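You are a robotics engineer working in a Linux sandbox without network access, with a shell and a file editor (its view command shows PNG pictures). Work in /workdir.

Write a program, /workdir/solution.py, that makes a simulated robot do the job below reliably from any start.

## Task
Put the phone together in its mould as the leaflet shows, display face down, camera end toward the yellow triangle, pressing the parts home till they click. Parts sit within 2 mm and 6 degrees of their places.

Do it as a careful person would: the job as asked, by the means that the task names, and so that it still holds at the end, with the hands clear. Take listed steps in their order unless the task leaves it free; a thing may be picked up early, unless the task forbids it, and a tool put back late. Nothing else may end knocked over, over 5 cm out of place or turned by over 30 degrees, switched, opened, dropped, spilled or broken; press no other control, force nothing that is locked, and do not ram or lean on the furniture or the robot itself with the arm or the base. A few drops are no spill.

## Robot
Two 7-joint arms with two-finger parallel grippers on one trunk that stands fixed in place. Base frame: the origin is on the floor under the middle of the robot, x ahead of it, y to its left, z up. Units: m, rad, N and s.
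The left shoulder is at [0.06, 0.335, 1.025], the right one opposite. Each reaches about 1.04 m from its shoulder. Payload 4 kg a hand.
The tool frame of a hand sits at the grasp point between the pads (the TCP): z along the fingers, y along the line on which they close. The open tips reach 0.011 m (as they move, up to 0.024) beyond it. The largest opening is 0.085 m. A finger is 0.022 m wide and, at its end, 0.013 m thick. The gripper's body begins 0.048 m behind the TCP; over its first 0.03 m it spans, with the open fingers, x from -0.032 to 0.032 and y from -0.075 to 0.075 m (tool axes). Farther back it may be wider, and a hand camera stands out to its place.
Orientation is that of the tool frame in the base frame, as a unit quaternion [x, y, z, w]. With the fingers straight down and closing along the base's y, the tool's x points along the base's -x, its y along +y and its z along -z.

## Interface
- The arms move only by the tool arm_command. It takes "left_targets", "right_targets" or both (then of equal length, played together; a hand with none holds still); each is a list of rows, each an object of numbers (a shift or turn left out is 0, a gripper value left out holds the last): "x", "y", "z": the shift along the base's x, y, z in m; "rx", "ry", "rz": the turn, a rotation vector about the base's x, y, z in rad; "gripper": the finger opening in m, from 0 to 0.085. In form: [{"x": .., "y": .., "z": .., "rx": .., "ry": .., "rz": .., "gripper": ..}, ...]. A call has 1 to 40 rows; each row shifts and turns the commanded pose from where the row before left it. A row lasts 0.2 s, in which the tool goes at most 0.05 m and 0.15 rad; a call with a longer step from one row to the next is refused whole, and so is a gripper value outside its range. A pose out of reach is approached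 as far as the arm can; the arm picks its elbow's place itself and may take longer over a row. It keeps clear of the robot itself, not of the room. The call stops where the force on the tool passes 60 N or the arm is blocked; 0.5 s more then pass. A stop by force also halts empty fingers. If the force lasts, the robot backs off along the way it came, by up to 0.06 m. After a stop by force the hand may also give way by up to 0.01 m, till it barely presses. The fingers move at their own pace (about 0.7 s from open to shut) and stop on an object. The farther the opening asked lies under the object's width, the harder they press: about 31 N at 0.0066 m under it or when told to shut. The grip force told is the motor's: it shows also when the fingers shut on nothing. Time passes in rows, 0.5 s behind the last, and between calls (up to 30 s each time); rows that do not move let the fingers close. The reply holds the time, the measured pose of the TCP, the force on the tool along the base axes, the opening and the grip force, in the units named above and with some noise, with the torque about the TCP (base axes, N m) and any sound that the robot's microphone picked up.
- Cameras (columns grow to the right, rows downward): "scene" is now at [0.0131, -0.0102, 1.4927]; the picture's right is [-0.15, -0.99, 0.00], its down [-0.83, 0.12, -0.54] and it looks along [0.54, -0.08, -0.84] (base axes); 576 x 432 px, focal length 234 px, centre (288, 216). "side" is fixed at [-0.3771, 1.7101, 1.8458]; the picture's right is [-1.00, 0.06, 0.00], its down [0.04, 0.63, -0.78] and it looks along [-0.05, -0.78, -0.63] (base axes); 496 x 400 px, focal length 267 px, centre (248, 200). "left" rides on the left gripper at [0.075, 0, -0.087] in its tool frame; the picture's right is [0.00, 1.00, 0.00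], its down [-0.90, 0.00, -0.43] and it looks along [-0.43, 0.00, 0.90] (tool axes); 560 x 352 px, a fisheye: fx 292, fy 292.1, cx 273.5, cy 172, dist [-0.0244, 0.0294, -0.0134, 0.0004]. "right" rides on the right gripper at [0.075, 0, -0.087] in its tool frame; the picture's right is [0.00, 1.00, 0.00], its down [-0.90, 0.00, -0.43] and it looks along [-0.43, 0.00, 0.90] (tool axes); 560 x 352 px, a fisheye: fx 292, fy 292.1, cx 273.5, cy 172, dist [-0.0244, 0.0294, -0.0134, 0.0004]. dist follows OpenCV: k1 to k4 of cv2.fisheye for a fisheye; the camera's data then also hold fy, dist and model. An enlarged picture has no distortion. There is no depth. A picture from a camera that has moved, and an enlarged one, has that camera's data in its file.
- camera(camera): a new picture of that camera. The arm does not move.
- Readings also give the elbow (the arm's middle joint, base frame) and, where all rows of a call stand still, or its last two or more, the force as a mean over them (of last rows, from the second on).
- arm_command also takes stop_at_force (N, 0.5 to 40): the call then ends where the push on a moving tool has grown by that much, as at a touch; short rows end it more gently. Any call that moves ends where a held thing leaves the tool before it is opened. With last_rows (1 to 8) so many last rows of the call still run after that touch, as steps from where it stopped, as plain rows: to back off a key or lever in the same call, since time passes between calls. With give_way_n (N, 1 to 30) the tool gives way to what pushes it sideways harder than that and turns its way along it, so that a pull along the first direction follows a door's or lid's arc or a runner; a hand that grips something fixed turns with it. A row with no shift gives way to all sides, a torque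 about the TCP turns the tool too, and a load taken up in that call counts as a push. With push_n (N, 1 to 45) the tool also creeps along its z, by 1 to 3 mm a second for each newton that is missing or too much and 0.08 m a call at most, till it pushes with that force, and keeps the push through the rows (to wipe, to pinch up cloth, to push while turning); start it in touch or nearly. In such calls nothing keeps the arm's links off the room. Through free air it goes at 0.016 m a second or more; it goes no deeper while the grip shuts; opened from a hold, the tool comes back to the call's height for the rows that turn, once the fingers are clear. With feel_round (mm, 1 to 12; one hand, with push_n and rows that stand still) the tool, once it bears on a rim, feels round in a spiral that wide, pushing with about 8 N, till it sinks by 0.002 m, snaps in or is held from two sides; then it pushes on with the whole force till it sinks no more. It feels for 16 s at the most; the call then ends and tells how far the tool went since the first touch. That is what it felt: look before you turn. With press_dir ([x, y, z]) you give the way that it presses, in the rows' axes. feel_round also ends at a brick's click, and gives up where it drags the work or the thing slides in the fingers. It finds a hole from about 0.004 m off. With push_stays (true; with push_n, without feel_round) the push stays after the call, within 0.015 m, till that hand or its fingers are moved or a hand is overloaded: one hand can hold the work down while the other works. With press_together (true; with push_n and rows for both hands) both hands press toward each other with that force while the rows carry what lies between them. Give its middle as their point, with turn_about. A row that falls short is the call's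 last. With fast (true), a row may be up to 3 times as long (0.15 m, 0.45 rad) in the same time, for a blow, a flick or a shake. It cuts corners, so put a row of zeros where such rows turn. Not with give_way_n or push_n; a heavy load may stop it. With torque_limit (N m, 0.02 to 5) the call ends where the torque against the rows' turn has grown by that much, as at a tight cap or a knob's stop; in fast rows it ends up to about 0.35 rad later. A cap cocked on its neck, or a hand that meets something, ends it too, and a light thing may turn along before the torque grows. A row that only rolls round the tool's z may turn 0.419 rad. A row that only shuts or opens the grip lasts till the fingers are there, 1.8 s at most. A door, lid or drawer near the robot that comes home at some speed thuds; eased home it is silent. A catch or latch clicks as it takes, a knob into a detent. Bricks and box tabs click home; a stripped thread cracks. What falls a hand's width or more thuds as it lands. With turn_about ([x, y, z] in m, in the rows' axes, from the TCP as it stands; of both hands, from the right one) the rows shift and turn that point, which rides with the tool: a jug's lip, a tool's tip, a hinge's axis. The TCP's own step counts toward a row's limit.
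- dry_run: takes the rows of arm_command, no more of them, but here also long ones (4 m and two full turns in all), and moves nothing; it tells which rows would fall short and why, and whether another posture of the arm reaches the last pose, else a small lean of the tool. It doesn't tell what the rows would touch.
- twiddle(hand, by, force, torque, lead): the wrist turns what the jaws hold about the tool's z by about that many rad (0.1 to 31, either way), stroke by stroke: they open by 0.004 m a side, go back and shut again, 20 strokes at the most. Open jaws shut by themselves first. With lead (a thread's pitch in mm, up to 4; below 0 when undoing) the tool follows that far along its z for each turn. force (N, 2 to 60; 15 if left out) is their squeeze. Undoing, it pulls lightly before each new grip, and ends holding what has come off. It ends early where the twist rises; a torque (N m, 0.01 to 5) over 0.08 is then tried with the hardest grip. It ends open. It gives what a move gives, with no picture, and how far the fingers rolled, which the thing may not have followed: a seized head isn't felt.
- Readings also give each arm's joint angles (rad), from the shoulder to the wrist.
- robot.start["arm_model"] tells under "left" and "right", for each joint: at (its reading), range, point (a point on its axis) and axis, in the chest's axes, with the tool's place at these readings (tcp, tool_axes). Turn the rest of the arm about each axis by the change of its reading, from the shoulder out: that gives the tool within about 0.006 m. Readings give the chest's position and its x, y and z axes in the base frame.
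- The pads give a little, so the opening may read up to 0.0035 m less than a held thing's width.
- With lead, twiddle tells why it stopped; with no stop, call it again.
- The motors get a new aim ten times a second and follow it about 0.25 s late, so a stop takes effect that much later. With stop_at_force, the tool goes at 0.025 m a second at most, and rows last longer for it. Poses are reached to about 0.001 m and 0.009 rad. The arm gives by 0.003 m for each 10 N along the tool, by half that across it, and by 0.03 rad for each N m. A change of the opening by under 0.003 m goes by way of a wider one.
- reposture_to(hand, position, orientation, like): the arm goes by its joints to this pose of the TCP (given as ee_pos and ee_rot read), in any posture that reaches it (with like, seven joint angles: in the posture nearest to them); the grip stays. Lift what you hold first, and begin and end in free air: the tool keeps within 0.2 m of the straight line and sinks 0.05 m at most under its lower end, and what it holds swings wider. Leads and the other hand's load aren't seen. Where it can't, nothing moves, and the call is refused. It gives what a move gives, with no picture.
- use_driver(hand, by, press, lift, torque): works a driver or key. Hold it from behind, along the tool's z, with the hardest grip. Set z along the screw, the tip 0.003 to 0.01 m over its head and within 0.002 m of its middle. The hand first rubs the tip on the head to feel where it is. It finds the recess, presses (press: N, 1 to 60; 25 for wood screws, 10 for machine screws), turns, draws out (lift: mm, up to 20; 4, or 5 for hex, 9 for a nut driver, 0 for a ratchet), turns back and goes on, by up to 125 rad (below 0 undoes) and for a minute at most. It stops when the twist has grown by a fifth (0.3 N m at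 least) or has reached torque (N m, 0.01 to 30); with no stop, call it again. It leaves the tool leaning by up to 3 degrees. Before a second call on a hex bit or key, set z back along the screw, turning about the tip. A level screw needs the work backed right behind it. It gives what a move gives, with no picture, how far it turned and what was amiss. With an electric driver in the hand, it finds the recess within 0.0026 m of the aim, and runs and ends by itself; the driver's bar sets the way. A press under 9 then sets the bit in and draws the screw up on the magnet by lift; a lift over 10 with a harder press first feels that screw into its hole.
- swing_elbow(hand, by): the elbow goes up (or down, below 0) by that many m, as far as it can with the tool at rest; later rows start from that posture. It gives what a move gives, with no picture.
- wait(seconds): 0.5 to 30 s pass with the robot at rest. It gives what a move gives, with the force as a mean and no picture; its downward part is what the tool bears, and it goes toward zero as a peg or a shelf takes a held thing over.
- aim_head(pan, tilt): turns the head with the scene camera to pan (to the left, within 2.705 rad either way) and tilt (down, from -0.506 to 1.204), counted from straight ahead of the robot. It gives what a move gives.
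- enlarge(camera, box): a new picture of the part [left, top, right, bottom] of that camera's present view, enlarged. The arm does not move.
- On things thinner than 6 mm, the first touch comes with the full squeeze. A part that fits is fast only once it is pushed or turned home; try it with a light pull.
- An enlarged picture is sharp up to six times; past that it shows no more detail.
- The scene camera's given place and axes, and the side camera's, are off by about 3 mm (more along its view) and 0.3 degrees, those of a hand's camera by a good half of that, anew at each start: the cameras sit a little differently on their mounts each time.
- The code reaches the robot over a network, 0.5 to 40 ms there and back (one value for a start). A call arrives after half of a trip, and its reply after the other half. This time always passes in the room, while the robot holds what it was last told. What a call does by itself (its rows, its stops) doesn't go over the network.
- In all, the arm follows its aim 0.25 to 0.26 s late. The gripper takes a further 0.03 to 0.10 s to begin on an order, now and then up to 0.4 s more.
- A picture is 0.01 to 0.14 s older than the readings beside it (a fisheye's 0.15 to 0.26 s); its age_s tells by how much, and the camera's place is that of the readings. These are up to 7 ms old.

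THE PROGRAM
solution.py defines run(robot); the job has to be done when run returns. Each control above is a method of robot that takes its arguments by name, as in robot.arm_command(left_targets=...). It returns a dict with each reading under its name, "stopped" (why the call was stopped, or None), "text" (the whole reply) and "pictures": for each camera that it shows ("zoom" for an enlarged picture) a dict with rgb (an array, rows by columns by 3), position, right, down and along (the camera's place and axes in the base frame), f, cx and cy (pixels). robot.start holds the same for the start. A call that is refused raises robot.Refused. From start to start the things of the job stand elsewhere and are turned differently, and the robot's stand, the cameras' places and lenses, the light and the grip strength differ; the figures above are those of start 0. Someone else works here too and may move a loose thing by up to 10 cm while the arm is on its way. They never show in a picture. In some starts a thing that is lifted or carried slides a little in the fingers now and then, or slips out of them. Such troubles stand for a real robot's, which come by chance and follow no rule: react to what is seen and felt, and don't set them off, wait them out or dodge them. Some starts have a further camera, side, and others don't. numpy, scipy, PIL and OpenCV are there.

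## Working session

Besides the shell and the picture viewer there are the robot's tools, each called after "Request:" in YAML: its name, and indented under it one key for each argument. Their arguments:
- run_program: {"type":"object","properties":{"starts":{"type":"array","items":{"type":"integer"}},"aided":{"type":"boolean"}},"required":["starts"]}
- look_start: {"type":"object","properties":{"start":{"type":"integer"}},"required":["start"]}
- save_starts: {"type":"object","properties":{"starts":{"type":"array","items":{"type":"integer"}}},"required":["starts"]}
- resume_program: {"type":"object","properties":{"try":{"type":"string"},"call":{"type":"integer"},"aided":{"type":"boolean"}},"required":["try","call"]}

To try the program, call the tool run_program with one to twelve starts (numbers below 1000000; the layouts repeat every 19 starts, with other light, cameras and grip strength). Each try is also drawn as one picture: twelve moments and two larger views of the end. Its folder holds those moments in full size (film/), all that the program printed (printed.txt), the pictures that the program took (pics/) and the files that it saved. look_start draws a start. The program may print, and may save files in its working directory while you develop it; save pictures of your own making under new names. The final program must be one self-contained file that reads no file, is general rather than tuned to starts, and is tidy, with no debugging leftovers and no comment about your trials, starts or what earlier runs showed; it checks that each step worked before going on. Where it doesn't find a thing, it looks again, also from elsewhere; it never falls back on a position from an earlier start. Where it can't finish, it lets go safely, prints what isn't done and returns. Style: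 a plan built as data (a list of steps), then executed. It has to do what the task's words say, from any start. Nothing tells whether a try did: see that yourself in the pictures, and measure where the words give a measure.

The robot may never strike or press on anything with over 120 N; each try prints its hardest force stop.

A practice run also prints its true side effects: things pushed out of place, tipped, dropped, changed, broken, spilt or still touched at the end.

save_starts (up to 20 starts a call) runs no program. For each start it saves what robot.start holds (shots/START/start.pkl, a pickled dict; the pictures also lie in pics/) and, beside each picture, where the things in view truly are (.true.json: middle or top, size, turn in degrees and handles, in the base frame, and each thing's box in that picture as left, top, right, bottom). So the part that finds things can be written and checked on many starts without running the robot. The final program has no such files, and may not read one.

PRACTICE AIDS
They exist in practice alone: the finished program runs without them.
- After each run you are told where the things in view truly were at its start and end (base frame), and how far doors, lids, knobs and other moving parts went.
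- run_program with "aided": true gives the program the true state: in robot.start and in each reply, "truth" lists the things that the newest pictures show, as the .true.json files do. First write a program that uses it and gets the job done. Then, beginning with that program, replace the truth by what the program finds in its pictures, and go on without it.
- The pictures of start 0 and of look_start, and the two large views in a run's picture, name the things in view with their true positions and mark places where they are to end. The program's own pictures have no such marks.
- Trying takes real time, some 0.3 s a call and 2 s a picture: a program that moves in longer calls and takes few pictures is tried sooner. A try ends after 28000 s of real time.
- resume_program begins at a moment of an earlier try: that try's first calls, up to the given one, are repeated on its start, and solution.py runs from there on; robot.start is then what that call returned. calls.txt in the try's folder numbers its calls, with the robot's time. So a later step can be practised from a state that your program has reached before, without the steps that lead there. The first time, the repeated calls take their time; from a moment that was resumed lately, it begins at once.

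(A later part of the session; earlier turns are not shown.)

```bash
cd /workdir; sed -n 460,650p src/d_job.py
```

```text
            near = self.survey([np.append(self.last_seen[:2, 3], self.mould[2, 3] + STAND)], turn)
            yield from likeliest([self.lying], near, 45, yaw_of(self.last_seen), 0.5, GROUNDS, 2)
            yield from likeliest([step], near, 110, yaw, np.pi, GROUNDS, 2)
            yield from likeliest(tumbles, near, 70, yaw, np.pi, GROUNDS, 2)
        for hand in sorted(self.hands, key=lambda other: other is not self.hand):
            self.use(hand)
            around = self.survey_board() + self.survey(self.beside_mould((0, 0), (60, 150), (60, -120), (270, 20)))
            yield from likeliest([step], around, 110, yaw, np.pi, GROUNDS, 3)
            yield from likeliest(tumbles, around, 110, yaw, np.pi, GROUNDS[:2], 2)

    def sight(self, step, guess, ground):
        """Look at a part from the side and from above. Gives the views, the level pose that they show and their gap."""
        hand, shape, grip = self.hand, step.shape, step.grip._replace(lean=0)
        views, frames, opening = [], [], grip.width + 12
        level = max(self.level, guess[2, 3] + 26)
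        turns = (0, np.pi) if step.symmetry == 1 and self.last_seen is not None else (0,)
        for aside in (True, False):
            away = yaw_of(guess) - yaw_of(self.mould) - 0.9 * hand.side
            above = self.fingers_at(grip, level - guess[2, 3], opening, guess @ pose(yaw=wrap(away, np.pi) - away))
            inward = 1 if carry(inverse(above), self.mould[:3, 3])[1] > 0 else -1
            hand.travel(self.beside(above, guess, inward) if aside else above, level, opening)
            views.append(hand.look(carry(guess, bounds(shape, 14))))
            located = [locate(views[-1], shape, guess @ pose(yaw=turn), 18, 0.15, ground) for turn in turns]
            score, fit = max(located, key=merit)
            if score < (0.25 if aside else 0.35):
                raise Trouble("it is not where it was seen")
            guess = fit.pose
            frames.append(guess)
        return views, *triangulate(views, frames, shape)

    def inspect(self, step, guess, ground):
        """Measure how a part lies."""
        shape, leeway = step.shape, max(radius_of(step.shape) / 5, 4)
        views, frame, gap = self.sight(step, guess, ground)
        if leeway < abs(frame[2, 3] - guess[2, 3]) < 30 and gap < leeway + 2:
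            views, frame, gap = self.sight(step, frame, ground)
        if gap > leeway + 2 or not -22 < frame[2, 3] - self.mould[2, 3] < 25:
            raise Trouble("the views of it do not agree")
        check_identity(step, views[-1], frame, ground)
        fit = refine(views, shape, frame, (2, 2, 2, 0, 0, 2))
        if fit.support < 0.62 or self.last_seen is not None:
            shift, leans = np.clip(radius_of(shape) / 5, 3, 7), np.minimum(0.8, 20 / bounds(shape)[-1, 1::-1])
            frame = hunt(views, shape, frame, (shift, shift, shift + 2, *leans, 0.35))
            fit = better(fit, refine(views, shape, frame, (1, 1, 1, 1, 1, bool(step.symmetry))), 0.05)
        if fit.support < (0.33 if is_glossy(shape) else 0.5):
            raise Trouble("its edges do not fit the pictures")
        lies, things = inverse(self.mould) @ fit.pose, self.clutter(step)
        rise = max(highest([thing for thing in things if thing.high < lies[2, 3] + p.low + 2.4],
                           carry(lies, at_height(p.outline, 0))) - p.low for p in shape) - lies[2, 3]
        if rise < -2.4:
            rise = min(np.subtract(LEVELS, lies[2, 3]), key=abs)
        if abs(rise) < 2.4 and tilt_of(fit.pose) * radius_of(shape) < 1:
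            ray = carry(fit.pose, (0, 0, height_of(shape))) - views[1].camera[:3, 3]
            fit = refine(views[1:], shape, pose(*ray * rise / ray[2]) @ levelled(fit.pose), (2, 2, 0, 0, 0, 2))
        return self.oriented(step, fit.pose)

    def oriented(self, step, frame):
        """Of the poses in which a part looks the same, take the one most in line with the kit."""
        grain = self.grains.setdefault(self.hand.name, yaw_of(frame))
        turn = yaw_of(frame) - grain
        return frame @ pose(yaw=(wrap(turn, 2 * np.pi / step.symmetry) if step.symmetry else 0) - turn)

    def find(self, step):
        """Look for a part till it is found. Notes on which side it lies and gives its pose."""
        for guess in self.guesses(step):
            self.use(guess.hand)
            try:
                self.last_seen = self.inspect(guess.step, self.oriented(guess.step, guess.pose), guess.ground)
                self.lying = guess.step
                return self.last_seen
            except Trouble as trouble:
                print(f"{step.part}: {trouble}")
                self.last_seen = guess.pose if self.last_seen is None else self.last_seen
        raise Trouble(f"the {step.part} was not found")

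    # moving a part

    def ways(self, step, frame):
        """The ways to take a part where it lies, best first. The tips go down till they just press on what is there."""
        shape, local = step.shape, inverse(self.mould)
        flanks, ways = carry(frame, flanks_of(shape)), []
        area = carry(local @ frame, bounds(shape, 40))
        home = self.home_of(step)
        at_home = np.linalg.norm((frame - home)[:3, 3]) < 2.5 and tilt_of(frame) < 0.05 and not step.roll
        things = TABLE if at_home else [p for p in self.clutter(step) if highest([p], area) > -np.inf]
        choices = [(step.grip, frame @ pose(yaw=turn)) for turn in (0, np.pi)[:1 + (step.roll == np.pi)]]
        choices += [(grip, frame) for grip in SPARE_GRIPS.get(step.part, []) if not step.roll]
        choices += [(grip, basis) for basis in (frame, levelled(frame))[:1 + (tilt_of(frame) > 0.05)]
                    for grip in other_grips(carry(inverse(basis), flanks))]
        for grip, basis in choices:
            usual = grip is step.grip
            later = home if not usual else frame if step.roll else self.seat_of(step)
            try:
                tool = self.fingers_at(grip, grip.tip, grip.width, basis, later @ inverse(frame) @ basis,
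                                       flips=(0,) if usual and step.roll else (0, np.pi))
            except Trouble:
                continue
            opening = grip.width + grip.gap + 3 * (at_home and usual)
            rise = max(headroom(things, local @ tool, grip.width, opening) - 0.5, 0)
            bite = bite_of(flanks, raised(tool, rise), grip)
            worth = (min(bite, 3) - 3 * (bite < BITE) + (1.2 if usual else -1.5 * abs(grip.lean))
                     - sum(likeness(tool, other) for other in self.failed) - 0.015 * np.hypot(grip.x, grip.y))
            ways.append(Way(worth, bite, grip, raised(tool, max(rise - 0.8, 0)), opening))
        if not ways:
            raise Trouble("the arm does not reach it")
        return sorted(ways, key=lambda way: -way.worth)

    def shove_to(self, step, lies, goal, heading, relief):
        """How the shut fingers push a part from one pose to another in the mould's frame, or None if they cannot."""
        flanks = flanks_of(step.shape)
        for aside in (0, -7, 7) if bounds(step.shape)[-1, :2].min() > 15 else (0,):
            line, rears, tops = pose(*lies[:2, 3], 0, heading) @ pose(y=aside), [], []
            for x, y, z in (carry(inverse(line) @ frame, flanks).T for frame in (lies, goal)):
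                rears.append(x[abs(y) < PAD_WIDTH / 2].min())
                tops.append(z[(abs(y) < PAD_WIDTH / 2) & (x < rears[-1] + 1.6)].max())
            for depth in (PAD_DEPTH, BODY_DEPTH):
                path = [line @ pose(x - depth) for x in np.linspace(rears[0] - 2.5, rears[1], 12)]
                floors = [relief.under_fingers(place) for place in path]
                tips = max(max(floors) + 0.8, min(tops) - 3.5)
                grazing = min(tops) - tips < 1.5
                if (max(tops) - tips < BODY_BACK or depth == BODY_DEPTH) and (
                        not grazing or np.ptp(floors) < 1 and min(tops) > tips - 0.5):
                    ends = [self.mould @ raised(place, tips) for place in (path[0], path[-1])]
                    with suppress(Trouble):
                        start = self.fingers_at(Press("x", 0, 0), 0, 0, *ends)
                        return Shove(0, start, (ends[1] - ends[0])[:3, 3], grazing, self.mould @ goal)
        return None

    def shoves(self, step, frame):
        """The ways to push a part over the bench, each worth as much as the best grip at its end."""
        lies, relief = inverse(self.mould) @ frame, Relief(self.clutter(step))
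        for heading in np.append(np.arange(12) * np.pi / 6, yaw_of(lies) + np.arange(4) * np.pi / 2):
            if abs(wrap(heading - yaw_of(lies), np.pi / 2)) * radius_of(step.shape) > 15:
                continue
            for k, goal in enumerate(itertools.islice(relief.pushed(step.shape, lies, heading), 25)):
                shove = self.shove_to(step, lies, goal, heading, relief) if k in (3, 5, 8, 12, 16, 20, 24) else None
                if shove:
                    with suppress(Trouble):
                        tried = sum(likeness(shove.start, other) for other in self.failed)
                        yield shove._replace(worth=self.ways(step, shove.goal)[0].worth - 0.04 * k - tried)

    def make_room(self, step, frame, worth):
        """Push a part to where a grip of more worth can take it. Gives whether there is such a place."""
        hand, shove = self.hand, max(self.shoves(step, frame), key=lambda shove: shove.worth, default=None)
        if shove is None or shove.worth < worth + 0.5:
            return False
        self.failed.append(shove.start)
        hand.travel(raised(shove.start, 8), self.level, 0)
        hand.grip(0)
        hand.settle(raised(shove.start, 8), 0.7, 0.03)
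        hand.feel(shove.start, 3, 2)
        if hand.miss(shove.start)[0][2] < -2:
            raise Trouble("the fingers met something on the way down")
        if shove.grazing:
            hand.slide(shove.shift)
        else:
            hand.settle(shove.start, 0.7, 0.03)
            hand.feel(pose(*shove.shift) @ shove.start, 3, 2.5)
        self.last_seen = shove.goal
        hand.move(pose(*-1.5 * shove.shift / np.linalg.norm(shove.shift)) @ raised(hand.tool, 12), stride=3)
        return True

    def pick(self, step, frame, way):
        """Take a part and lift it."""
        hand, grip, target = self.hand, way.grip, way.tool
        self.failed.append(target)
        over = raised(target, way.bite + 2.5)
        hand.travel(over, max(self.level, frame[2, 3] + 20), way.opening)
        if np.abs(hand.miss(over)[0][:2]).max() > 0.9:
            hand.settle(over, 0.7, 0.03)
        hand.feel(raised(target, 1), 4)
        for attempt in range(3):
            if hand.settle(target, 0.4, 0.012) > max(way.bite - 1.3, 1.5):
                raise Trouble("the fingers met something on the way down")
            before = hand.tool
            hand.grip(grip.width - SQUEEZE)
            if abs(hand.tool[2, 3] - before[2, 3]) < 0.45 or hand.push > 2.5 or attempt == 2:
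                break
            hand.grip(way.opening)
        askew = turn_of(inverse(target) @ hand.tool)[2]
        held = inverse(hand.tool) @ frame @ pose(grip.x, grip.y, 0, -askew) @ pose(-grip.x, -grip.y)
        if abs(hand.opening - grip.width) > 1.4 + 1.6 * abs(grip.lean) + 0.3 * grip.width * tilt_of(frame) ** 2:
            hand.grip(hand.opening + 5)
            raise Trouble("the fingers did not close on it")
        held[1, 3] -= carry(held, (grip.x, grip.y, 0))[1]
        self.taken, self.held = step, held
        lowest = min(hand.tips[2], *carry(frame, bounds(step.shape))[:, 2])
        for lift, stride in ((4, 2), (self.level - lowest - 4, 8)):
            if self.latched:
                self.put_down(step)
                raise Trouble("it has clicked home between the fingers")
```

Request:
run_program:
  starts: [51,52,53,54,55,56]

```text
start 51: the program ran to its end; ended at 1412 s after 1222 calls; force stops 0; side effects: none; picture: runs/060_start51/film.png
truly, at the start (base frame, m): cleaned display middle [0.417, 0.144, 0.754], turned -101.0 degrees; earpiece middle [0.363, -0.265, 0.755], turned -93.0 degrees; selfie camera middle [0.411, -0.267, 0.755], turned -93.0 degrees; vibration motor middle [0.459, -0.27, 0.755], turned -93.0 degrees; middle frame middle [0.401, 0.056, 0.755], turned -100.0 degrees; main board middle [0.525, 0.124, 0.754], turned -101.0 degrees; board cover middle [0.509, 0.035, 0.754], turned -101.0 degrees; small battery middle [0.598, 0.11, 0.755], turned -100.0 degrees; link cable middle [0.582, 0.022, 0.755], turned -100.0 degrees; phone back middle [0.411, -0.177, 0.756], turned -93.0 degrees; charging board middle [0.531, -0.17, 0.755], turned -93.0 degrees; main camera middle [0.529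, -0.228, 0.755], turned -93.0 degrees; wide camera middle [0.526, -0.286, 0.755], turned -93.0 degrees; loudspeaker middle [0.595, -0.172, 0.755], turned -93.0 degrees; port cover middle [0.593, -0.23, 0.755], turned -93.0 degrees; lens cover middle [0.59, -0.288, 0.754], turned -93.0 degrees
truly, at the end (base frame, m): cleaned display middle [0.455, -0.065, 0.759], turned -90.0 degrees; earpiece middle [0.511, -0.065, 0.764], turned -91.0 degrees; selfie camera middle [0.511, -0.08, 0.764], turned -90.0 degrees; vibration motor middle [0.411, -0.087, 0.764], turned -111.0 degrees; middle frame middle [0.455, -0.065, 0.762], turned -90.0 degrees; main board middle [0.491, -0.065, 0.763], turned -90.0 degrees; board cover middle [0.495, -0.08, 0.766], turned -91.0 degrees; small battery middle [0.447, -0.065, 0.764], turned -90.0 degrees; link cable middle [0.447, -0.075, 0.765], turned -91.0 degrees; phone back middle [0.455, -0.065, 0.765], turned -90.0 degrees; charging board middle [0.404, -0.072, 0.764], turned -90.0 degrees; main camera middle [0.494, -0.047, 0.765], turned -90.0 degrees; wide camera middle [0.494, -0.06, 0.765], turned -89.0 degrees; loudspeaker middle [0.405, -0.053, 0.764], turned -90.0 degrees; port cover middle [0.4, -0.072, 0.765], turned -90.0 degrees; lens cover middle [0.494, -0.053, 0.77], turned -90.0 degrees
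The phone is put together.

start 52: the program ran to its end; ended at 1550 s after 1387 calls; force stops 0; side effects: none; picture: runs/060_start52/film.png
truly, at the start (base frame, m): cleaned display middle [0.445, 0.246, 0.754], turned -91.0 degrees; earpiece middle [0.427, -0.151, 0.755], turned -91.0 degrees; selfie camera middle [0.475, -0.152, 0.755], turned -91.0 degrees; vibration motor middle [0.523, -0.152, 0.755], turned -91.0 degrees; middle frame middle [0.444, 0.156, 0.755], turned -91.0 degrees; main board middle [0.555, 0.244, 0.754], turned -91.0 degrees; board cover middle [0.554, 0.154, 0.754], turned -91.0 degrees; small battery middle [0.629, 0.244, 0.755], turned -91.0 degrees; link cable middle [0.628, 0.154, 0.755], turned -91.0 degrees; phone back middle [0.472, -0.062, 0.756], turned -91.0 degrees; charging board middle [0.592, -0.05, 0.755], turned -91.0 degrees; main camera middle [0.591, -0.108, 0.755], turned -91.0 degrees; wide camera middle [0.591, -0.166, 0.755], turned -91.0 degrees; loudspeaker middle [0.656, -0.05, 0.755], turned -91.0 degrees; port cover middle [0.655, -0.108, 0.755], turned -91.0 degrees; lens cover middle [0.655, -0.166, 0.754], turned -91.0 degrees
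truly, at the end (base frame, m): cleaned display middle [0.505, 0.035, 0.759], turned -90.0 degrees; earpiece middle [0.561, 0.036, 0.764], turned -90.0 degrees; selfie camera middle [0.561, 0.021, 0.764], turned -89.0 degrees; middle frame middle [0.505, 0.035, 0.762], turned -90.0 degrees; main board middle [0.542, 0.035, 0.763], turned -90.0 degrees; board cover middle [0.545, 0.02, 0.765], turned -89.0 degrees; small battery middle [0.498, 0.035, 0.764], turned -90.0 degrees; link cable middle [0.497, 0.025, 0.765], turned -90.0 degrees; phone back middle [0.505, 0.035, 0.765], turned -90.0 degrees; charging board middle [0.455, 0.028, 0.764], turned -90.0 degrees; main camera middle [0.544, 0.054, 0.765], turned -90.0 degrees; port cover middle [0.451, 0.028, 0.765], turned -89.0 degrees; lens cover middle [0.544, 0.047, 0.77], turned -89.0 degrees; clamp bar middle [0.451, 0.402, 0.758], turned -90.0 degrees; spacer sleeve middle [0.415, 0.34, 0.762], turned -90.0 degrees; clamp bar middle [0.451, 0.458, 0.758], turned -90.0 degrees
vibration motor: it slipped out of the fingers
The phone is put together.

start 53: the program ran to its end; ended at 1205 s after 1056 calls; force stops 0; side effects: none; picture: runs/060_start53/film.png
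truly, at the start (base frame, m): cleaned display middle [0.58, 0.129, 0.754], turned -94.0 degrees; earpiece middle [0.485, -0.28, 0.755], turned -87.0 degrees; selfie camera middle [0.533, -0.278, 0.755], turned -87.0 degrees; vibration motor middle [0.581, -0.276, 0.755], turned -87.0 degrees; middle frame middle [0.574, 0.04, 0.755], turned -94.0 degrees; main board middle [0.689, 0.123, 0.754], turned -94.0 degrees; board cover middle [0.684, 0.033, 0.754], turned -94.0 degrees; small battery middle [0.763, 0.118, 0.755], turned -94.0 degrees; link cable middle [0.758, 0.028, 0.755], turned -94.0 degrees; phone back middle [0.525, -0.189, 0.756], turned -87.0 degrees; charging board middle [0.644, -0.17, 0.755], turned -87.0 degrees; main camera middle [0.647, -0.228, 0.755], turned -87.0 degrees; wide camera middle [0.649, -0.286, 0.755], turned -87.0 degrees; loudspeaker middle [0.708, -0.167, 0.755], turned -87.0 degrees; port cover middle [0.71, -0.225, 0.755], turned -87.0 degrees; lens cover middle [0.713, -0.283, 0.754], turned -87.0 degrees
truly, at the end (base frame, m): cleaned display middle [0.605, -0.065, 0.759], turned -90.0 degrees; earpiece middle [0.661, -0.065, 0.764], turned -90.0 degrees; selfie camera middle [0.661, -0.079, 0.764], turned -90.0 degrees; middle frame middle [0.605, -0.065, 0.762], turned -90.0 degrees; main board middle [0.642, -0.065, 0.763], turned -91.0 degrees; board cover middle [0.645, -0.08, 0.766], turned -92.0 degrees; small battery middle [0.598, -0.065, 0.764], turned -90.0 degrees; link cable middle [0.598, -0.074, 0.765], turned -91.0 degrees; phone back middle [0.605, -0.065, 0.765], turned -90.0 degrees; charging board middle [0.555, -0.072, 0.764], turned -90.0 degrees; main camera middle [0.644, -0.047, 0.765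], turned -91.0 degrees; wide camera middle [0.644, -0.06, 0.765], turned -91.0 degrees; port cover middle [0.551, -0.072, 0.765], turned -91.0 degrees; lens cover middle [0.644, -0.053, 0.77], turned -90.0 degrees; clamp bar middle [0.551, 0.358, 0.758], turned -90.0 degrees; clamp bar middle [0.551, 0.302, 0.758], turned -90.0 degrees
The phone is put together.

start 54: the program ran to its end; ended at 1344 s after 1196 calls; force stops 0; side effects: none; picture: runs/060_start54/film.png
truly, at the start (base frame, m): cleaned display middle [0.524, 0.241, 0.754], turned -89.0 degrees; earpiece middle [0.474, -0.151, 0.755], turned -92.0 degrees; selfie camera middle [0.522, -0.153, 0.755], turned -92.0 degrees; vibration motor middle [0.57, -0.155, 0.755], turned -92.0 degrees; middle frame middle [0.525, 0.151, 0.755], turned -89.0 degrees; main board middle [0.634, 0.243, 0.754], turned -89.0 degrees; board cover middle [0.635, 0.153, 0.754], turned -89.0 degrees; small battery middle [0.708, 0.244, 0.755], turned -89.0 degrees; link cable middle [0.709, 0.154, 0.755], turned -89.0 degrees; phone back middle [0.522, -0.063, 0.756], turned -92.0 degrees; charging board middle [0.642, -0.055, 0.755], turned -92.0 degrees; main camera middle [0.64, -0.113, 0.755], turned -92.0 degrees; wide camera middle [0.638, -0.171, 0.755], turned -92.0 degrees; loudspeaker middle [0.706, -0.058, 0.755], turned -92.0 degrees; port cover middle [0.704, -0.116, 0.755], turned -92.0 degrees; lens cover middle [0.702, -0.173, 0.754], turned -92.0 degrees
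truly, at the end (base frame, m): cleaned display middle [0.555, 0.035, 0.759], turned -90.0 degrees; earpiece middle [0.611, 0.035, 0.764], turned -89.0 degrees; selfie camera middle [0.611, 0.021, 0.764], turned -90.0 degrees; vibration motor middle [0.511, 0.013, 0.764], turned -78.0 degrees; middle frame middle [0.555, 0.035, 0.762], turned -90.0 degrees; main board middle [0.591, 0.035, 0.763], turned -90.0 degrees; board cover middle [0.595, 0.02, 0.766], turned -90.0 degrees; small battery middle [0.547, 0.035, 0.764], turned -90.0 degrees; link cable middle [0.547, 0.025, 0.765], turned -90.0 degrees; phone back middle [0.555, 0.035, 0.765], turned -90.0 degrees; charging board middle [0.504, 0.028, 0.764], turned -91.0 degrees; main camera middle [0.593, 0.054, 0.765], turned -90.0 degrees; wide camera middle [0.593, 0.04, 0.765], turned -90.0 degrees; loudspeaker middle [0.504, 0.047, 0.764], turned -90.0 degrees; port cover middle [0.5, 0.028, 0.765], turned -91.0 degrees; lens cover middle [0.593, 0.047, 0.77], turned -91.0 degrees
The phone is put together.

start 55: the program ran to its end; ended at 1392 s after 1243 calls; force stops 0; side effects: none; picture: runs/060_start55/film.png
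truly, at the start (base frame, m): cleaned display middle [0.375, 0.304, 0.754], turned -91.0 degrees; earpiece middle [0.362, -0.12, 0.755], turned -93.0 degrees; selfie camera middle [0.41, -0.123, 0.755], turned -93.0 degrees; middle frame middle [0.374, 0.214, 0.755], turned -91.0 degrees; main board middle [0.485, 0.302, 0.754], turned -91.0 degrees; board cover middle [0.484, 0.213, 0.754], turned -91.0 degrees; small battery middle [0.559, 0.301, 0.755], turned -91.0 degrees; link cable middle [0.558, 0.211, 0.755], turned -91.0 degrees; phone back middle [0.41, -0.033, 0.756], turned -93.0 degrees; charging board middle [0.53, -0.025, 0.755], turned -93.0 degrees; main camera middle [0.527, -0.083, 0.755], turned -93.0 degrees; wide camera middle [0.525, -0.141, 0.755], turned -93.0 degrees; loudspeaker middle [0.594, -0.028, 0.755], turned -93.0 degrees; port cover middle [0.591, -0.086, 0.755], turned -93.0 degrees; lens cover middle [0.589, -0.144, 0.754], turned -93.0 degrees; small parts board middle [0.485, -0.081, 0.749], turned -93.0 degrees
truly, at the end (base frame, m): cleaned display middle [0.455, 0.085, 0.759], turned -90.0 degrees; earpiece middle [0.511, 0.085, 0.764], turned -90.0 degrees; selfie camera middle [0.512, 0.07, 0.764], turned -90.0 degrees; middle frame middle [0.455, 0.085, 0.762], turned -90.0 degrees; main board middle [0.492, 0.085, 0.763], turned -90.0 degrees; board cover middle [0.496, 0.07, 0.766], turned -90.0 degrees; small battery middle [0.448, 0.085, 0.764], turned -90.0 degrees; link cable middle [0.448, 0.075, 0.765], turned -90.0 degrees; phone back middle [0.455, 0.085, 0.765], turned -90.0 degrees; charging board middle [0.405, 0.078, 0.764], turned -90.0 degrees; main camera middle [0.494, 0.104, 0.765], turned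 -91.0 degrees; wide camera middle [0.494, 0.09, 0.765], turned -90.0 degrees; loudspeaker middle [0.405, 0.097, 0.764], turned -90.0 degrees; port cover middle [0.401, 0.078, 0.765], turned -91.0 degrees; lens cover middle [0.494, 0.098, 0.77], turned -91.0 degrees; spacer sleeve middle [0.441, 0.39, 0.762], turned -90.0 degrees
truly, parts that move: press lid turns from 0 (shut) to 105 (open) degrees: -0 at the start, -0 to -0 on the way, -0 at the end
vibration motor: it slipped out of the fingers
vibration motor: the fingers did not close on it
port cover: the fingers did not close on it
port cover: the fingers did not close on it
The phone is put together.

start 56: the program ran to its end; ended at 1125 s after 997 calls; force stops 0; side effects: none; picture: runs/060_start56/film.png
truly, at the start (base frame, m): cleaned display middle [0.448, 0.241, 0.754], turned -99.0 degrees; earpiece middle [0.409, -0.18, 0.755], turned -86.0 degrees; selfie camera middle [0.457, -0.177, 0.755], turned -86.0 degrees; vibration motor middle [0.505, -0.174, 0.755], turned -86.0 degrees; middle frame middle [0.434, 0.153, 0.755], turned -99.0 degrees; main board middle [0.557, 0.224, 0.754], turned -99.0 degrees; board cover middle [0.543, 0.135, 0.754], turned -99.0 degrees; small battery middle [0.63, 0.213, 0.755], turned -99.0 degrees; link cable middle [0.616, 0.124, 0.755], turned -99.0 degrees; phone back middle [0.448, -0.087, 0.756], turned -86.0 degrees; charging board middle [0.567, -0.067, 0.755], turned -86.0 degrees; main camera middle [0.57, -0.124, 0.755], turned -86.0 degrees; wide camera middle [0.574, -0.182, 0.755], turned -86.0 degrees; loudspeaker middle [0.63, -0.062, 0.755], turned -86.0 degrees; port cover middle [0.634, -0.12, 0.755],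 turned -86.0 degrees; lens cover middle [0.638, -0.178, 0.754], turned -86.0 degrees
truly, at the end (base frame, m): cleaned display middle [0.505, 0.035, 0.759], turned -90.0 degrees; earpiece middle [0.561, 0.035, 0.764], turned -91.0 degrees; selfie camera middle [0.561, 0.021, 0.764], turned -90.0 degrees; vibration motor middle [0.461, 0.013, 0.764], turned -92.0 degrees; middle frame middle [0.505, 0.035, 0.762], turned -90.0 degrees; main board middle [0.542, 0.035, 0.763], turned -91.0 degrees; board cover middle [0.545, 0.02, 0.766], turned -91.0 degrees; small battery middle [0.498, 0.035, 0.764], turned -91.0 degrees; link cable middle [0.498, 0.025, 0.765], turned -90.0 degrees; phone back middle [0.505, 0.035, 0.765], turned -90.0 degrees; charging board middle [0.455, 0.028, 0.764], turned -90.0 degrees; main camera middle [0.544, 0.053, 0.765], turned -91.0 degrees; wide camera middle [0.544, 0.04, 0.765], turned -90.0 degrees; loudspeaker middle [0.455, 0.047, 0.764], turned -90.0 degrees; port cover middle [0.451, 0.028, 0.765], turned -90.0 degrees; lens cover middle [0.544, 0.047, 0.77], turned -90.0 degrees
link cable: it slipped out of the fingers
The phone is put together.
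```

```bash
cd /workdir; cat tmp/pm.py; for s in 51 52 53 54 55 56; do echo == $s; ls runs/060_start$s; ls runs/060_start$s/pics | wc -l; cat runs/060_start$s/printed.txt; done 2>&1 | head -90
```

```text
import sys, glob, cv2, numpy as np, os, json
run, a, b = sys.argv[1], int(sys.argv[2]), int(sys.argv[3]); ncol = int(sys.argv[4]) if len(sys.argv) > 4 else 6; size = int(sys.argv[5]) if len(sys.argv) > 5 else 260
ids = sorted(int(os.path.basename(f).split('_')[0]) for f in glob.glob(f'runs/{run}/pics/*_zoom.png'))
ids = [i for i in ids if a <= i <= b]; ims = []
for i in ids:
    im = cv2.resize(cv2.imread(f'runs/{run}/pics/{i:03d}_zoom.png'), (size, size), interpolation=cv2.INTER_AREA)[::-1, ::-1].copy()
    cv2.putText(im, str(i), (3, 16), 0, 0.6, (0, 255, 255), 2); ims.append(im)
while len(ims) % ncol: ims.append(np.zeros_like(ims[0]))
if os.path.exists('tmp/m.png'): os.remove('tmp/m.png')
cv2.imwrite('tmp/m.png', np.vstack([np.hstack(ims[i:i + ncol]) for i in range(0, len(ims), ncol)])); print(ids)
== 51
calls.txt
film
film.png
pics
printed.txt
solution.py
274
The phone is put together.
== 52
calls.txt
film
film.png
pics
printed.txt
solution.py
316
vibration motor: it slipped out of the fingers
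The phone is put together.
== 53
calls.txt
film
film.png
pics
printed.txt
solution.py
276
The phone is put together.
== 54
calls.txt
film
film.png
pics
printed.txt
solution.py
274
The phone is put together.
== 55
calls.txt
film
film.png
pics
printed.txt
solution.py
316
vibration motor: it slipped out of the fingers
vibration motor: the fingers did not close on it
port cover: the fingers did not close on it
port cover: the fingers did not close on it
The phone is put together.
== 56
calls.txt
film
film.png
pics
printed.txt
solution.py
274
link cable: it slipped out of the fingers
The phone is put together.
```

View /workdir/runs/060_start55/film.png

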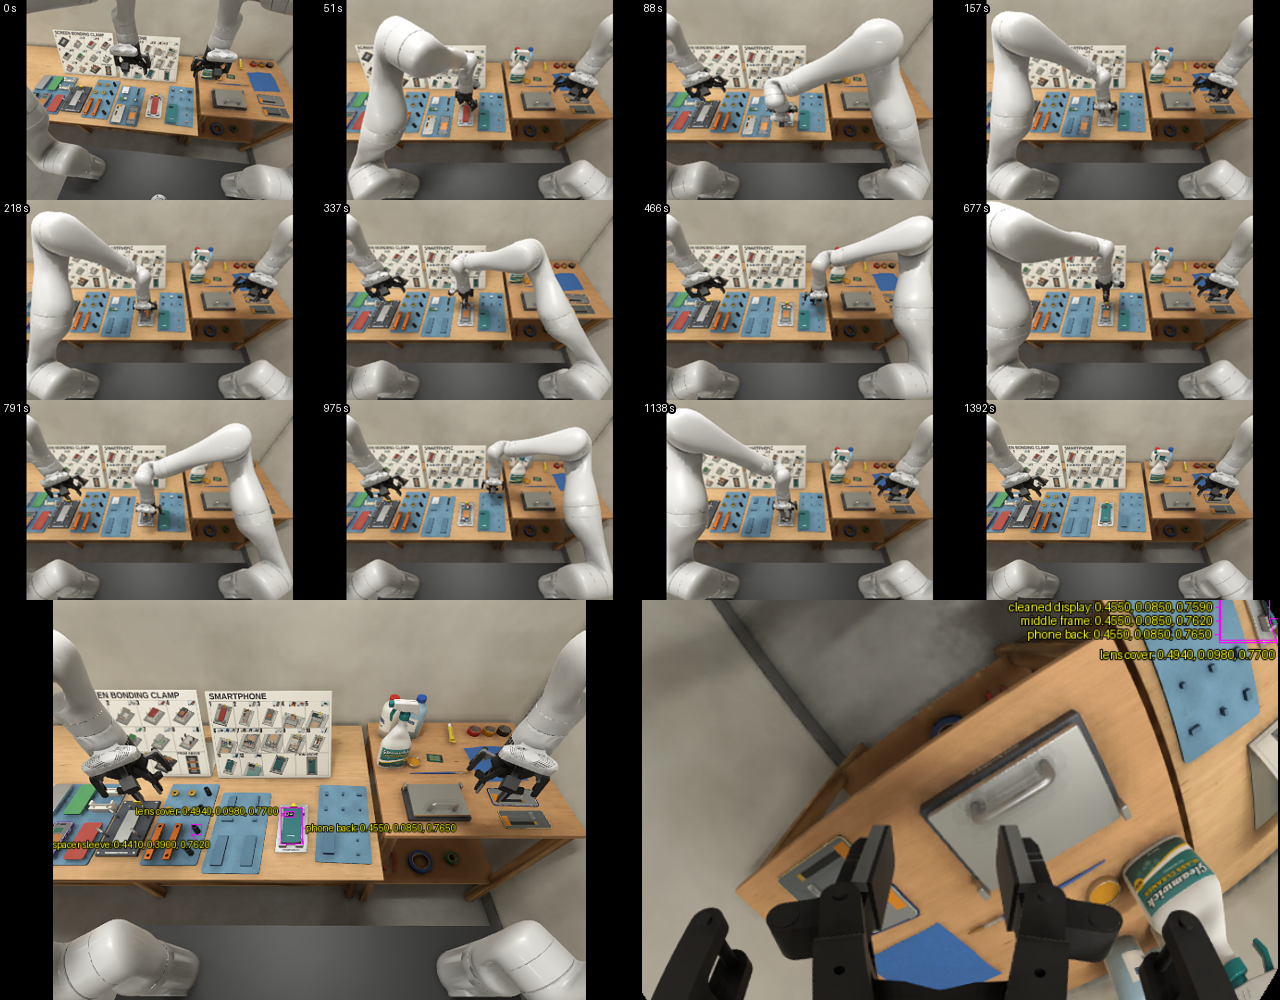

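```bash
cd /workdir; cat > tmp/inner.py <<'EOF'
import sys, glob, cv2, numpy as np, os
ims = []
for run in sys.argv[2:]:
    ids = sorted(int(os.path.basename(f).split('_')[0]) for f in glob.glob(f'runs/{run}/pics/*_zoom.png'))
    row = []
    for k in map(int, sys.argv[1].split(',')):
        i = ids[-k]
        im = cv2.resize(cv2.imread(f'runs/{run}/pics/{i:03d}_zoom.png'), (520, 520), interpolation=cv2.INTER_AREA)[::-1, ::-1].copy()
        cv2.putText(im, f"{run} {i}", (3, 18), 0, 0.6, (0, 255, 255), 2); ims.append(im)
while len(ims) % 3: ims.append(np.zeros_like(ims[0]))
if os.path.exists('tmp/m.png'): os.remove('tmp/m.png')
cv2.imwrite('tmp/m.png', np.vstack([np.hstack(ims[i:i + 3]) for i in range(0, len(ims), 3)]))
EOF
python3 tmp/inner.py 13 060_start51 060_start52 060_start53 060_start54 060_start55 060_start56
```

```text
(no output)
```

View /workdir/tmp/m.png

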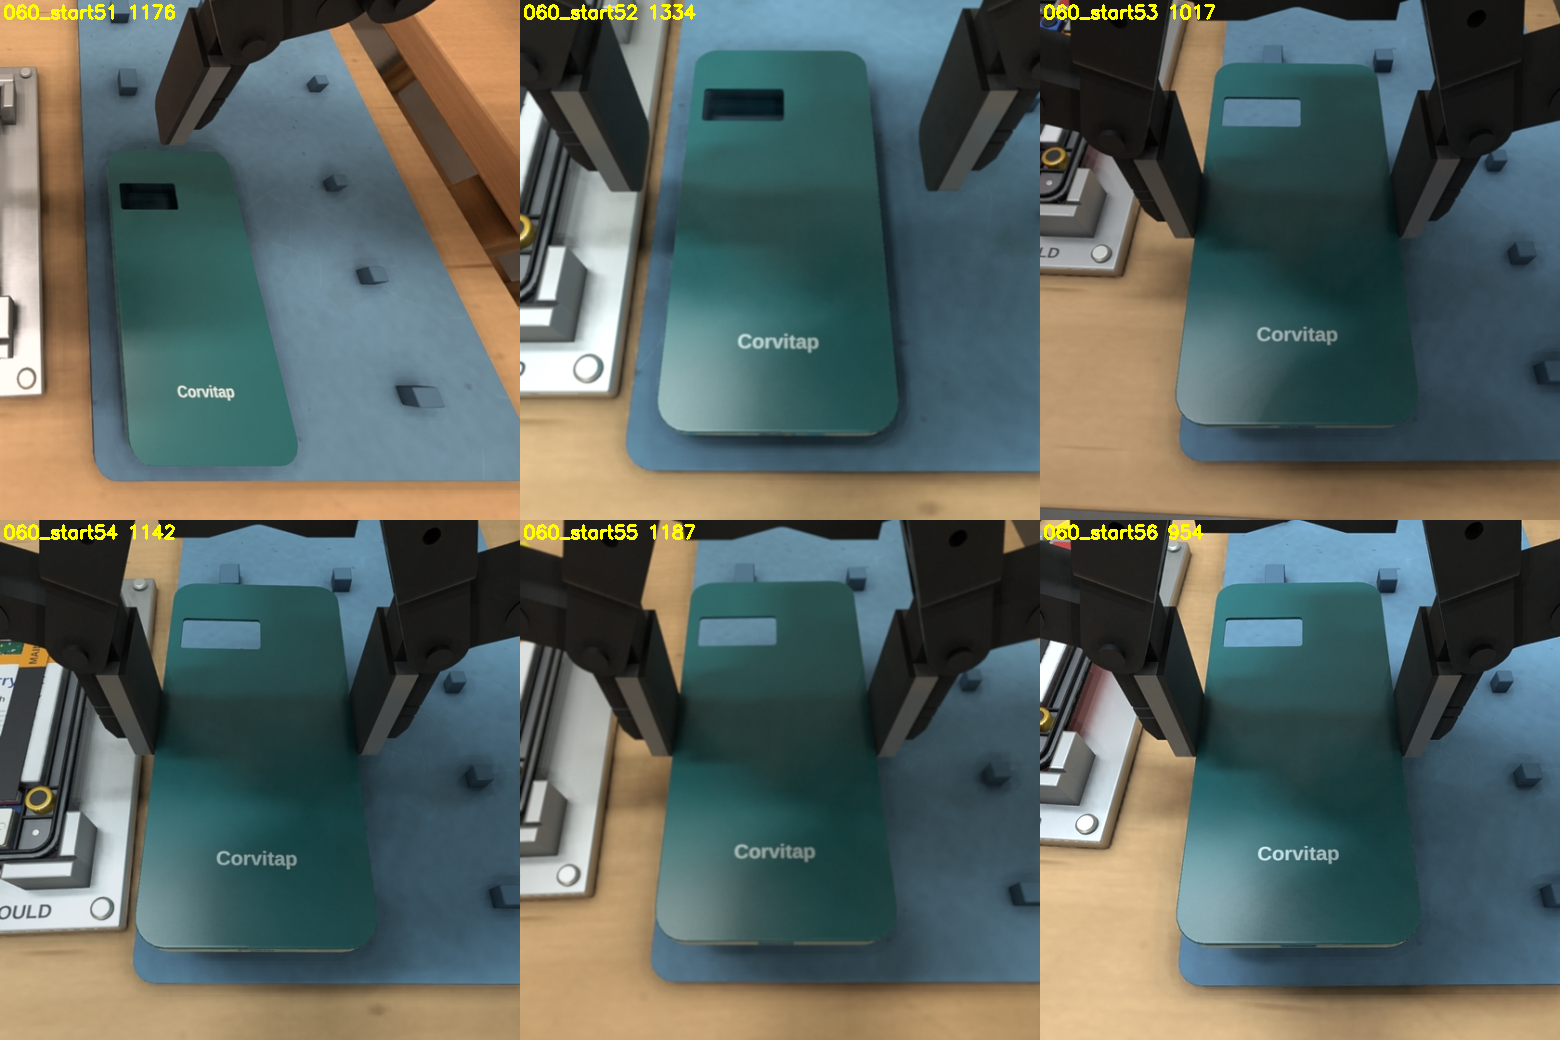

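```bash
cd /workdir; python3 tmp/inner.py 17 060_start51 060_start52 060_start53 060_start54 060_start55 060_start56
```

```text
(no output)
```

View /workdir/tmp/m.png

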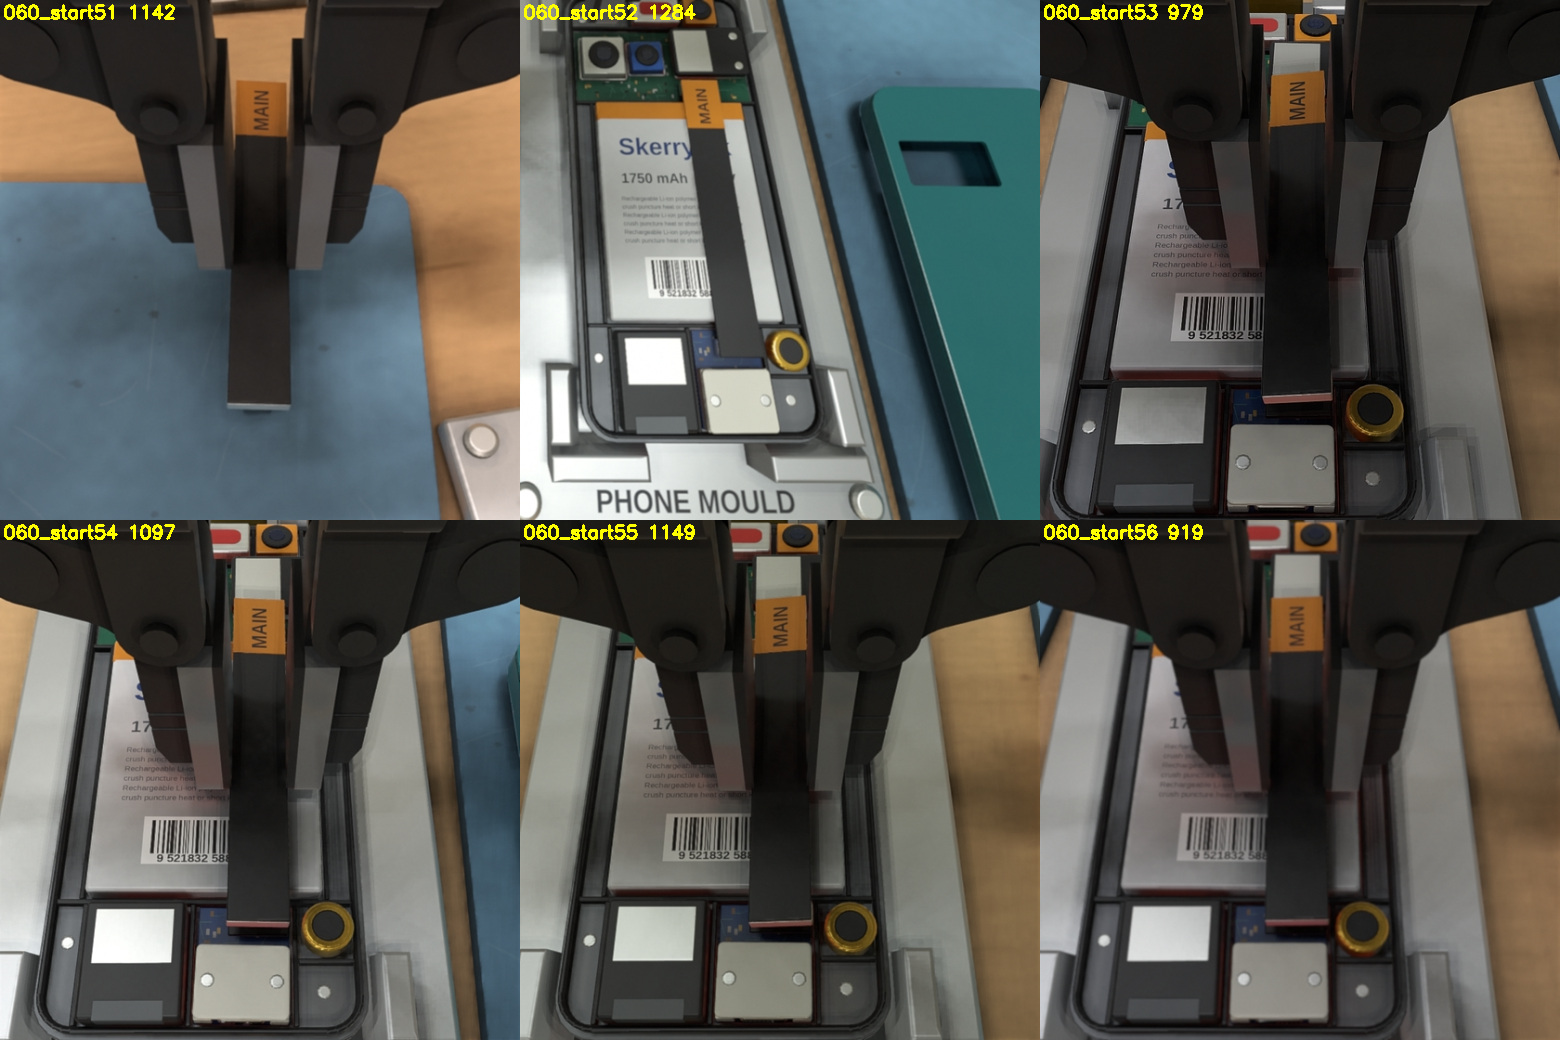

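Request:
run_program:
  starts: [57,58,59,61]

```text
start 57: the program ran to its end; ended at 1179 s after 1029 calls; force stops 0; side effects: none; picture: runs/061_start57/film.png
truly, at the start (base frame, m): cleaned display middle [0.438, 0.174, 0.754], turned -89.0 degrees; earpiece middle [0.421, -0.223, 0.755], turned -89.0 degrees; selfie camera middle [0.469, -0.222, 0.755], turned -89.0 degrees; middle frame middle [0.439, 0.084, 0.755], turned -89.0 degrees; main board middle [0.548, 0.175, 0.754], turned -89.0 degrees; board cover middle [0.549, 0.085, 0.754], turned -89.0 degrees; small battery middle [0.622, 0.176, 0.755], turned -89.0 degrees; link cable middle [0.623, 0.086, 0.755], turned -89.0 degrees; phone back middle [0.463, -0.132, 0.756], turned -89.0 degrees; charging board middle [0.583, -0.116, 0.755], turned -89.0 degrees; main camera middle [0.584, -0.174, 0.755], turned -89.0 degrees; wide camera middle [0.585, -0.232, 0.755], turned -89.0 degrees; loudspeaker middle [0.647, -0.115, 0.755], turned -89.0 degrees; port cover middle [0.648, -0.173, 0.755], turned -89.0 degrees; lens cover middle [0.649, -0.231, 0.754], turned -89.0 degrees; large parts board middle [0.516, 0.13, 0.748], turned -89.0 degrees
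truly, at the end (base frame, m): cleaned display middle [0.505, -0.015, 0.759], turned -90.0 degrees; earpiece middle [0.561, -0.015, 0.764], turned -90.0 degrees; selfie camera middle [0.561, -0.029, 0.764], turned -91.0 degrees; middle frame middle [0.505, -0.015, 0.762], turned -90.0 degrees; main board middle [0.542, -0.015, 0.763], turned -90.0 degrees; board cover middle [0.545, -0.03, 0.766], turned -90.0 degrees; small battery middle [0.497, -0.015, 0.764], turned -90.0 degrees; link cable middle [0.497, -0.025, 0.765], turned -90.0 degrees; phone back middle [0.505, -0.015, 0.765], turned -90.0 degrees; charging board middle [0.455, -0.022, 0.764], turned -91.0 degrees; main camera middle [0.544, 0.004, 0.765], turned -89.0 degrees; wide camera middle [0.544, -0.01, 0.765], turned -90.0 degrees; loudspeaker middle [0.455, -0.003, 0.764], turned -90.0 degrees; port cover middle [0.45, -0.022, 0.765], turned -91.0 degrees; lens cover middle [0.544, -0.003, 0.77], turned -90.0 degrees; clamp bar middle [0.451, 0.408, 0.758], turned -90.0 degrees
The phone is put together.

start 58: the program ran to its end; ended at 1286 s after 1169 calls; force stops 0; side effects: none; picture: runs/061_start58/film.png
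truly, at the start (base frame, m): cleaned display middle [0.519, 0.181, 0.754], turned -93.0 degrees; earpiece middle [0.47, -0.229, 0.755], turned -84.0 degrees; selfie camera middle [0.518, -0.224, 0.755], turned -84.0 degrees; vibration motor middle [0.566, -0.219, 0.755], turned -84.0 degrees; middle frame middle [0.514, 0.092, 0.755], turned -93.0 degrees; main board middle [0.629, 0.175, 0.754], turned -93.0 degrees; board cover middle [0.623, 0.085, 0.754], turned -93.0 degrees; small battery middle [0.703, 0.171, 0.755], turned -93.0 degrees; link cable middle [0.697, 0.081, 0.755], turned -93.0 degrees; phone back middle [0.505, -0.135, 0.756], turned -84.0 degrees; charging board middle [0.622, -0.109, 0.755], turned -84.0 degrees; main camera middle [0.629, -0.167, 0.755], turned -84.0 degrees; wide camera middle [0.635, -0.224, 0.755], turned -84.0 degrees; loudspeaker middle [0.686, -0.102, 0.755], turned -84.0 degrees; port cover middle [0.692, -0.16, 0.755], turned -84.0 degrees; lens cover middle [0.698, -0.218, 0.754], turned -84.0 degrees
truly, at the end (base frame, m): cleaned display middle [0.555, -0.015, 0.759], turned -90.0 degrees; earpiece middle [0.611, -0.015, 0.764], turned -90.0 degrees; selfie camera middle [0.612, -0.029, 0.764], turned -90.0 degrees; vibration motor middle [0.512, -0.037, 0.764], turned -89.0 degrees; middle frame middle [0.555, -0.015, 0.762], turned -90.0 degrees; main board middle [0.592, -0.015, 0.763], turned -90.0 degrees; board cover middle [0.595, -0.03, 0.765], turned -90.0 degrees; small battery middle [0.548, -0.015, 0.764], turned -90.0 degrees; link cable middle [0.547, -0.024, 0.765], turned -90.0 degrees; phone back middle [0.555, -0.015, 0.765], turned -90.0 degrees; charging board middle [0.505, -0.022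, 0.764], turned -92.0 degrees; main camera middle [0.594, 0.004, 0.765], turned -90.0 degrees; wide camera middle [0.594, -0.01, 0.765], turned -91.0 degrees; loudspeaker middle [0.505, -0.003, 0.764], turned -90.0 degrees; port cover middle [0.501, -0.022, 0.765], turned -92.0 degrees; lens cover middle [0.594, -0.003, 0.77], turned -91.0 degrees
loudspeaker: it slipped out of the fingers
The phone is put together.

start 59: the program ran to its end; ended at 1365 s after 1216 calls; force stops 0; side effects: none; picture: runs/061_start59/film.png
truly, at the start (base frame, m): cleaned display middle [0.508, 0.195, 0.754], turned -87.0 degrees; earpiece middle [0.473, -0.221, 0.755], turned -93.0 degrees; selfie camera middle [0.521, -0.223, 0.755], turned -93.0 degrees; vibration motor middle [0.569, -0.225, 0.755], turned -93.0 degrees; middle frame middle [0.512, 0.105, 0.755], turned -87.0 degrees; main board middle [0.618, 0.2, 0.754], turned -87.0 degrees; board cover middle [0.622, 0.11, 0.754], turned -87.0 degrees; small battery middle [0.692, 0.203, 0.755], turned -87.0 degrees; link cable middle [0.696, 0.113, 0.755], turned -87.0 degrees; phone back middle [0.521, -0.133, 0.756], turned -93.0 degrees; charging board middle [0.641, -0.125, 0.755], turned -93.0 degrees; main camera middle [0.639, -0.183, 0.755], turned -93.0 degrees; wide camera middle [0.636, -0.241, 0.755], turned -93.0 degrees; loudspeaker middle [0.705, -0.128, 0.755], turned -93.0 degrees; port cover middle [0.702, -0.186, 0.755], turned -93.0 degrees; lens cover middle [0.7, -0.244, 0.754], turned -93.0 degrees
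truly, at the end (base frame, m): cleaned display middle [0.555, -0.015, 0.759], turned -90.0 degrees; earpiece middle [0.61, -0.014, 0.764], turned -90.0 degrees; selfie camera middle [0.61, -0.029, 0.764], turned -90.0 degrees; vibration motor middle [0.51, -0.037, 0.764], turned -90.0 degrees; middle frame middle [0.555, -0.015, 0.762], turned -90.0 degrees; main board middle [0.591, -0.015, 0.763], turned -90.0 degrees; board cover middle [0.595, -0.03, 0.766], turned -90.0 degrees; small battery middle [0.547, -0.015, 0.764], turned -90.0 degrees; link cable middle [0.547, -0.025, 0.765], turned -90.0 degrees; phone back middle [0.555, -0.015, 0.765], turned -90.0 degrees; charging board middle [0.504, -0.022, 0.764], turned -91.0 degrees; main camera middle [0.593, 0.004, 0.765], turned -90.0 degrees; wide camera middle [0.593, -0.01, 0.765], turned -90.0 degrees; loudspeaker middle [0.504, -0.003, 0.764], turned -90.0 degrees; port cover middle [0.5, -0.022, 0.765], turned -90.0 degrees; lens cover middle [0.593, -0.002, 0.77], turned -90.0 degrees
The phone is put together.

start 61: the program ran to its end; ended at 1182 s after 1055 calls; force stops 0; side effects: none; picture: runs/061_start61/film.png
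truly, at the start (base frame, m): cleaned display middle [0.445, 0.079, 0.754], turned -94.0 degrees; earpiece middle [0.437, -0.322, 0.755], turned -82.0 degrees; selfie camera middle [0.484, -0.315, 0.755], turned -82.0 degrees; vibration motor middle [0.532, -0.308, 0.755], turned -82.0 degrees; middle frame middle [0.439, -0.011, 0.755], turned -94.0 degrees; main board middle [0.555, 0.072, 0.754], turned -94.0 degrees; board cover middle [0.549, -0.018, 0.754], turned -94.0 degrees; small battery middle [0.629, 0.067, 0.755], turned -94.0 degrees; link cable middle [0.623, -0.023, 0.755], turned -94.0 degrees; phone back middle [0.467, -0.226, 0.756], turned -82.0 degrees; charging board middle [0.584, -0.196, 0.755], turned -82.0 degrees; main camera middle [0.593, -0.254, 0.755], turned -82.0 degrees; wide camera middle [0.601, -0.311, 0.755], turned -82.0 degrees; loudspeaker middle [0.648, -0.187, 0.755], turned -82.0 degrees; port cover middle [0.656, -0.244, 0.755], turned -82.0 degrees; lens cover middle [0.664, -0.302, 0.754], turned -82.0 degrees
truly, at the end (base frame, m): cleaned display middle [0.505, -0.115, 0.759], turned -90.0 degrees; earpiece middle [0.561, -0.115, 0.764], turned -90.0 degrees; selfie camera middle [0.561, -0.129, 0.764], turned -90.0 degrees; vibration motor middle [0.46, -0.137, 0.764], turned -83.0 degrees; middle frame middle [0.505, -0.115, 0.762], turned -90.0 degrees; main board middle [0.542, -0.115, 0.763], turned -90.0 degrees; board cover middle [0.545, -0.13, 0.766], turned -90.0 degrees; small battery middle [0.497, -0.115, 0.764], turned -90.0 degrees; link cable middle [0.497, -0.125, 0.765], turned -90.0 degrees; phone back middle [0.505, -0.115, 0.765], turned -90.0 degrees; charging board middle [0.455,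 -0.122, 0.764], turned -91.0 degrees; main camera middle [0.544, -0.096, 0.765], turned -90.0 degrees; wide camera middle [0.544, -0.11, 0.765], turned -89.0 degrees; loudspeaker middle [0.455, -0.103, 0.764], turned -90.0 degrees; port cover middle [0.45, -0.122, 0.765], turned -91.0 degrees; lens cover middle [0.544, -0.103, 0.77], turned -90.0 degrees
The phone is put together.
```

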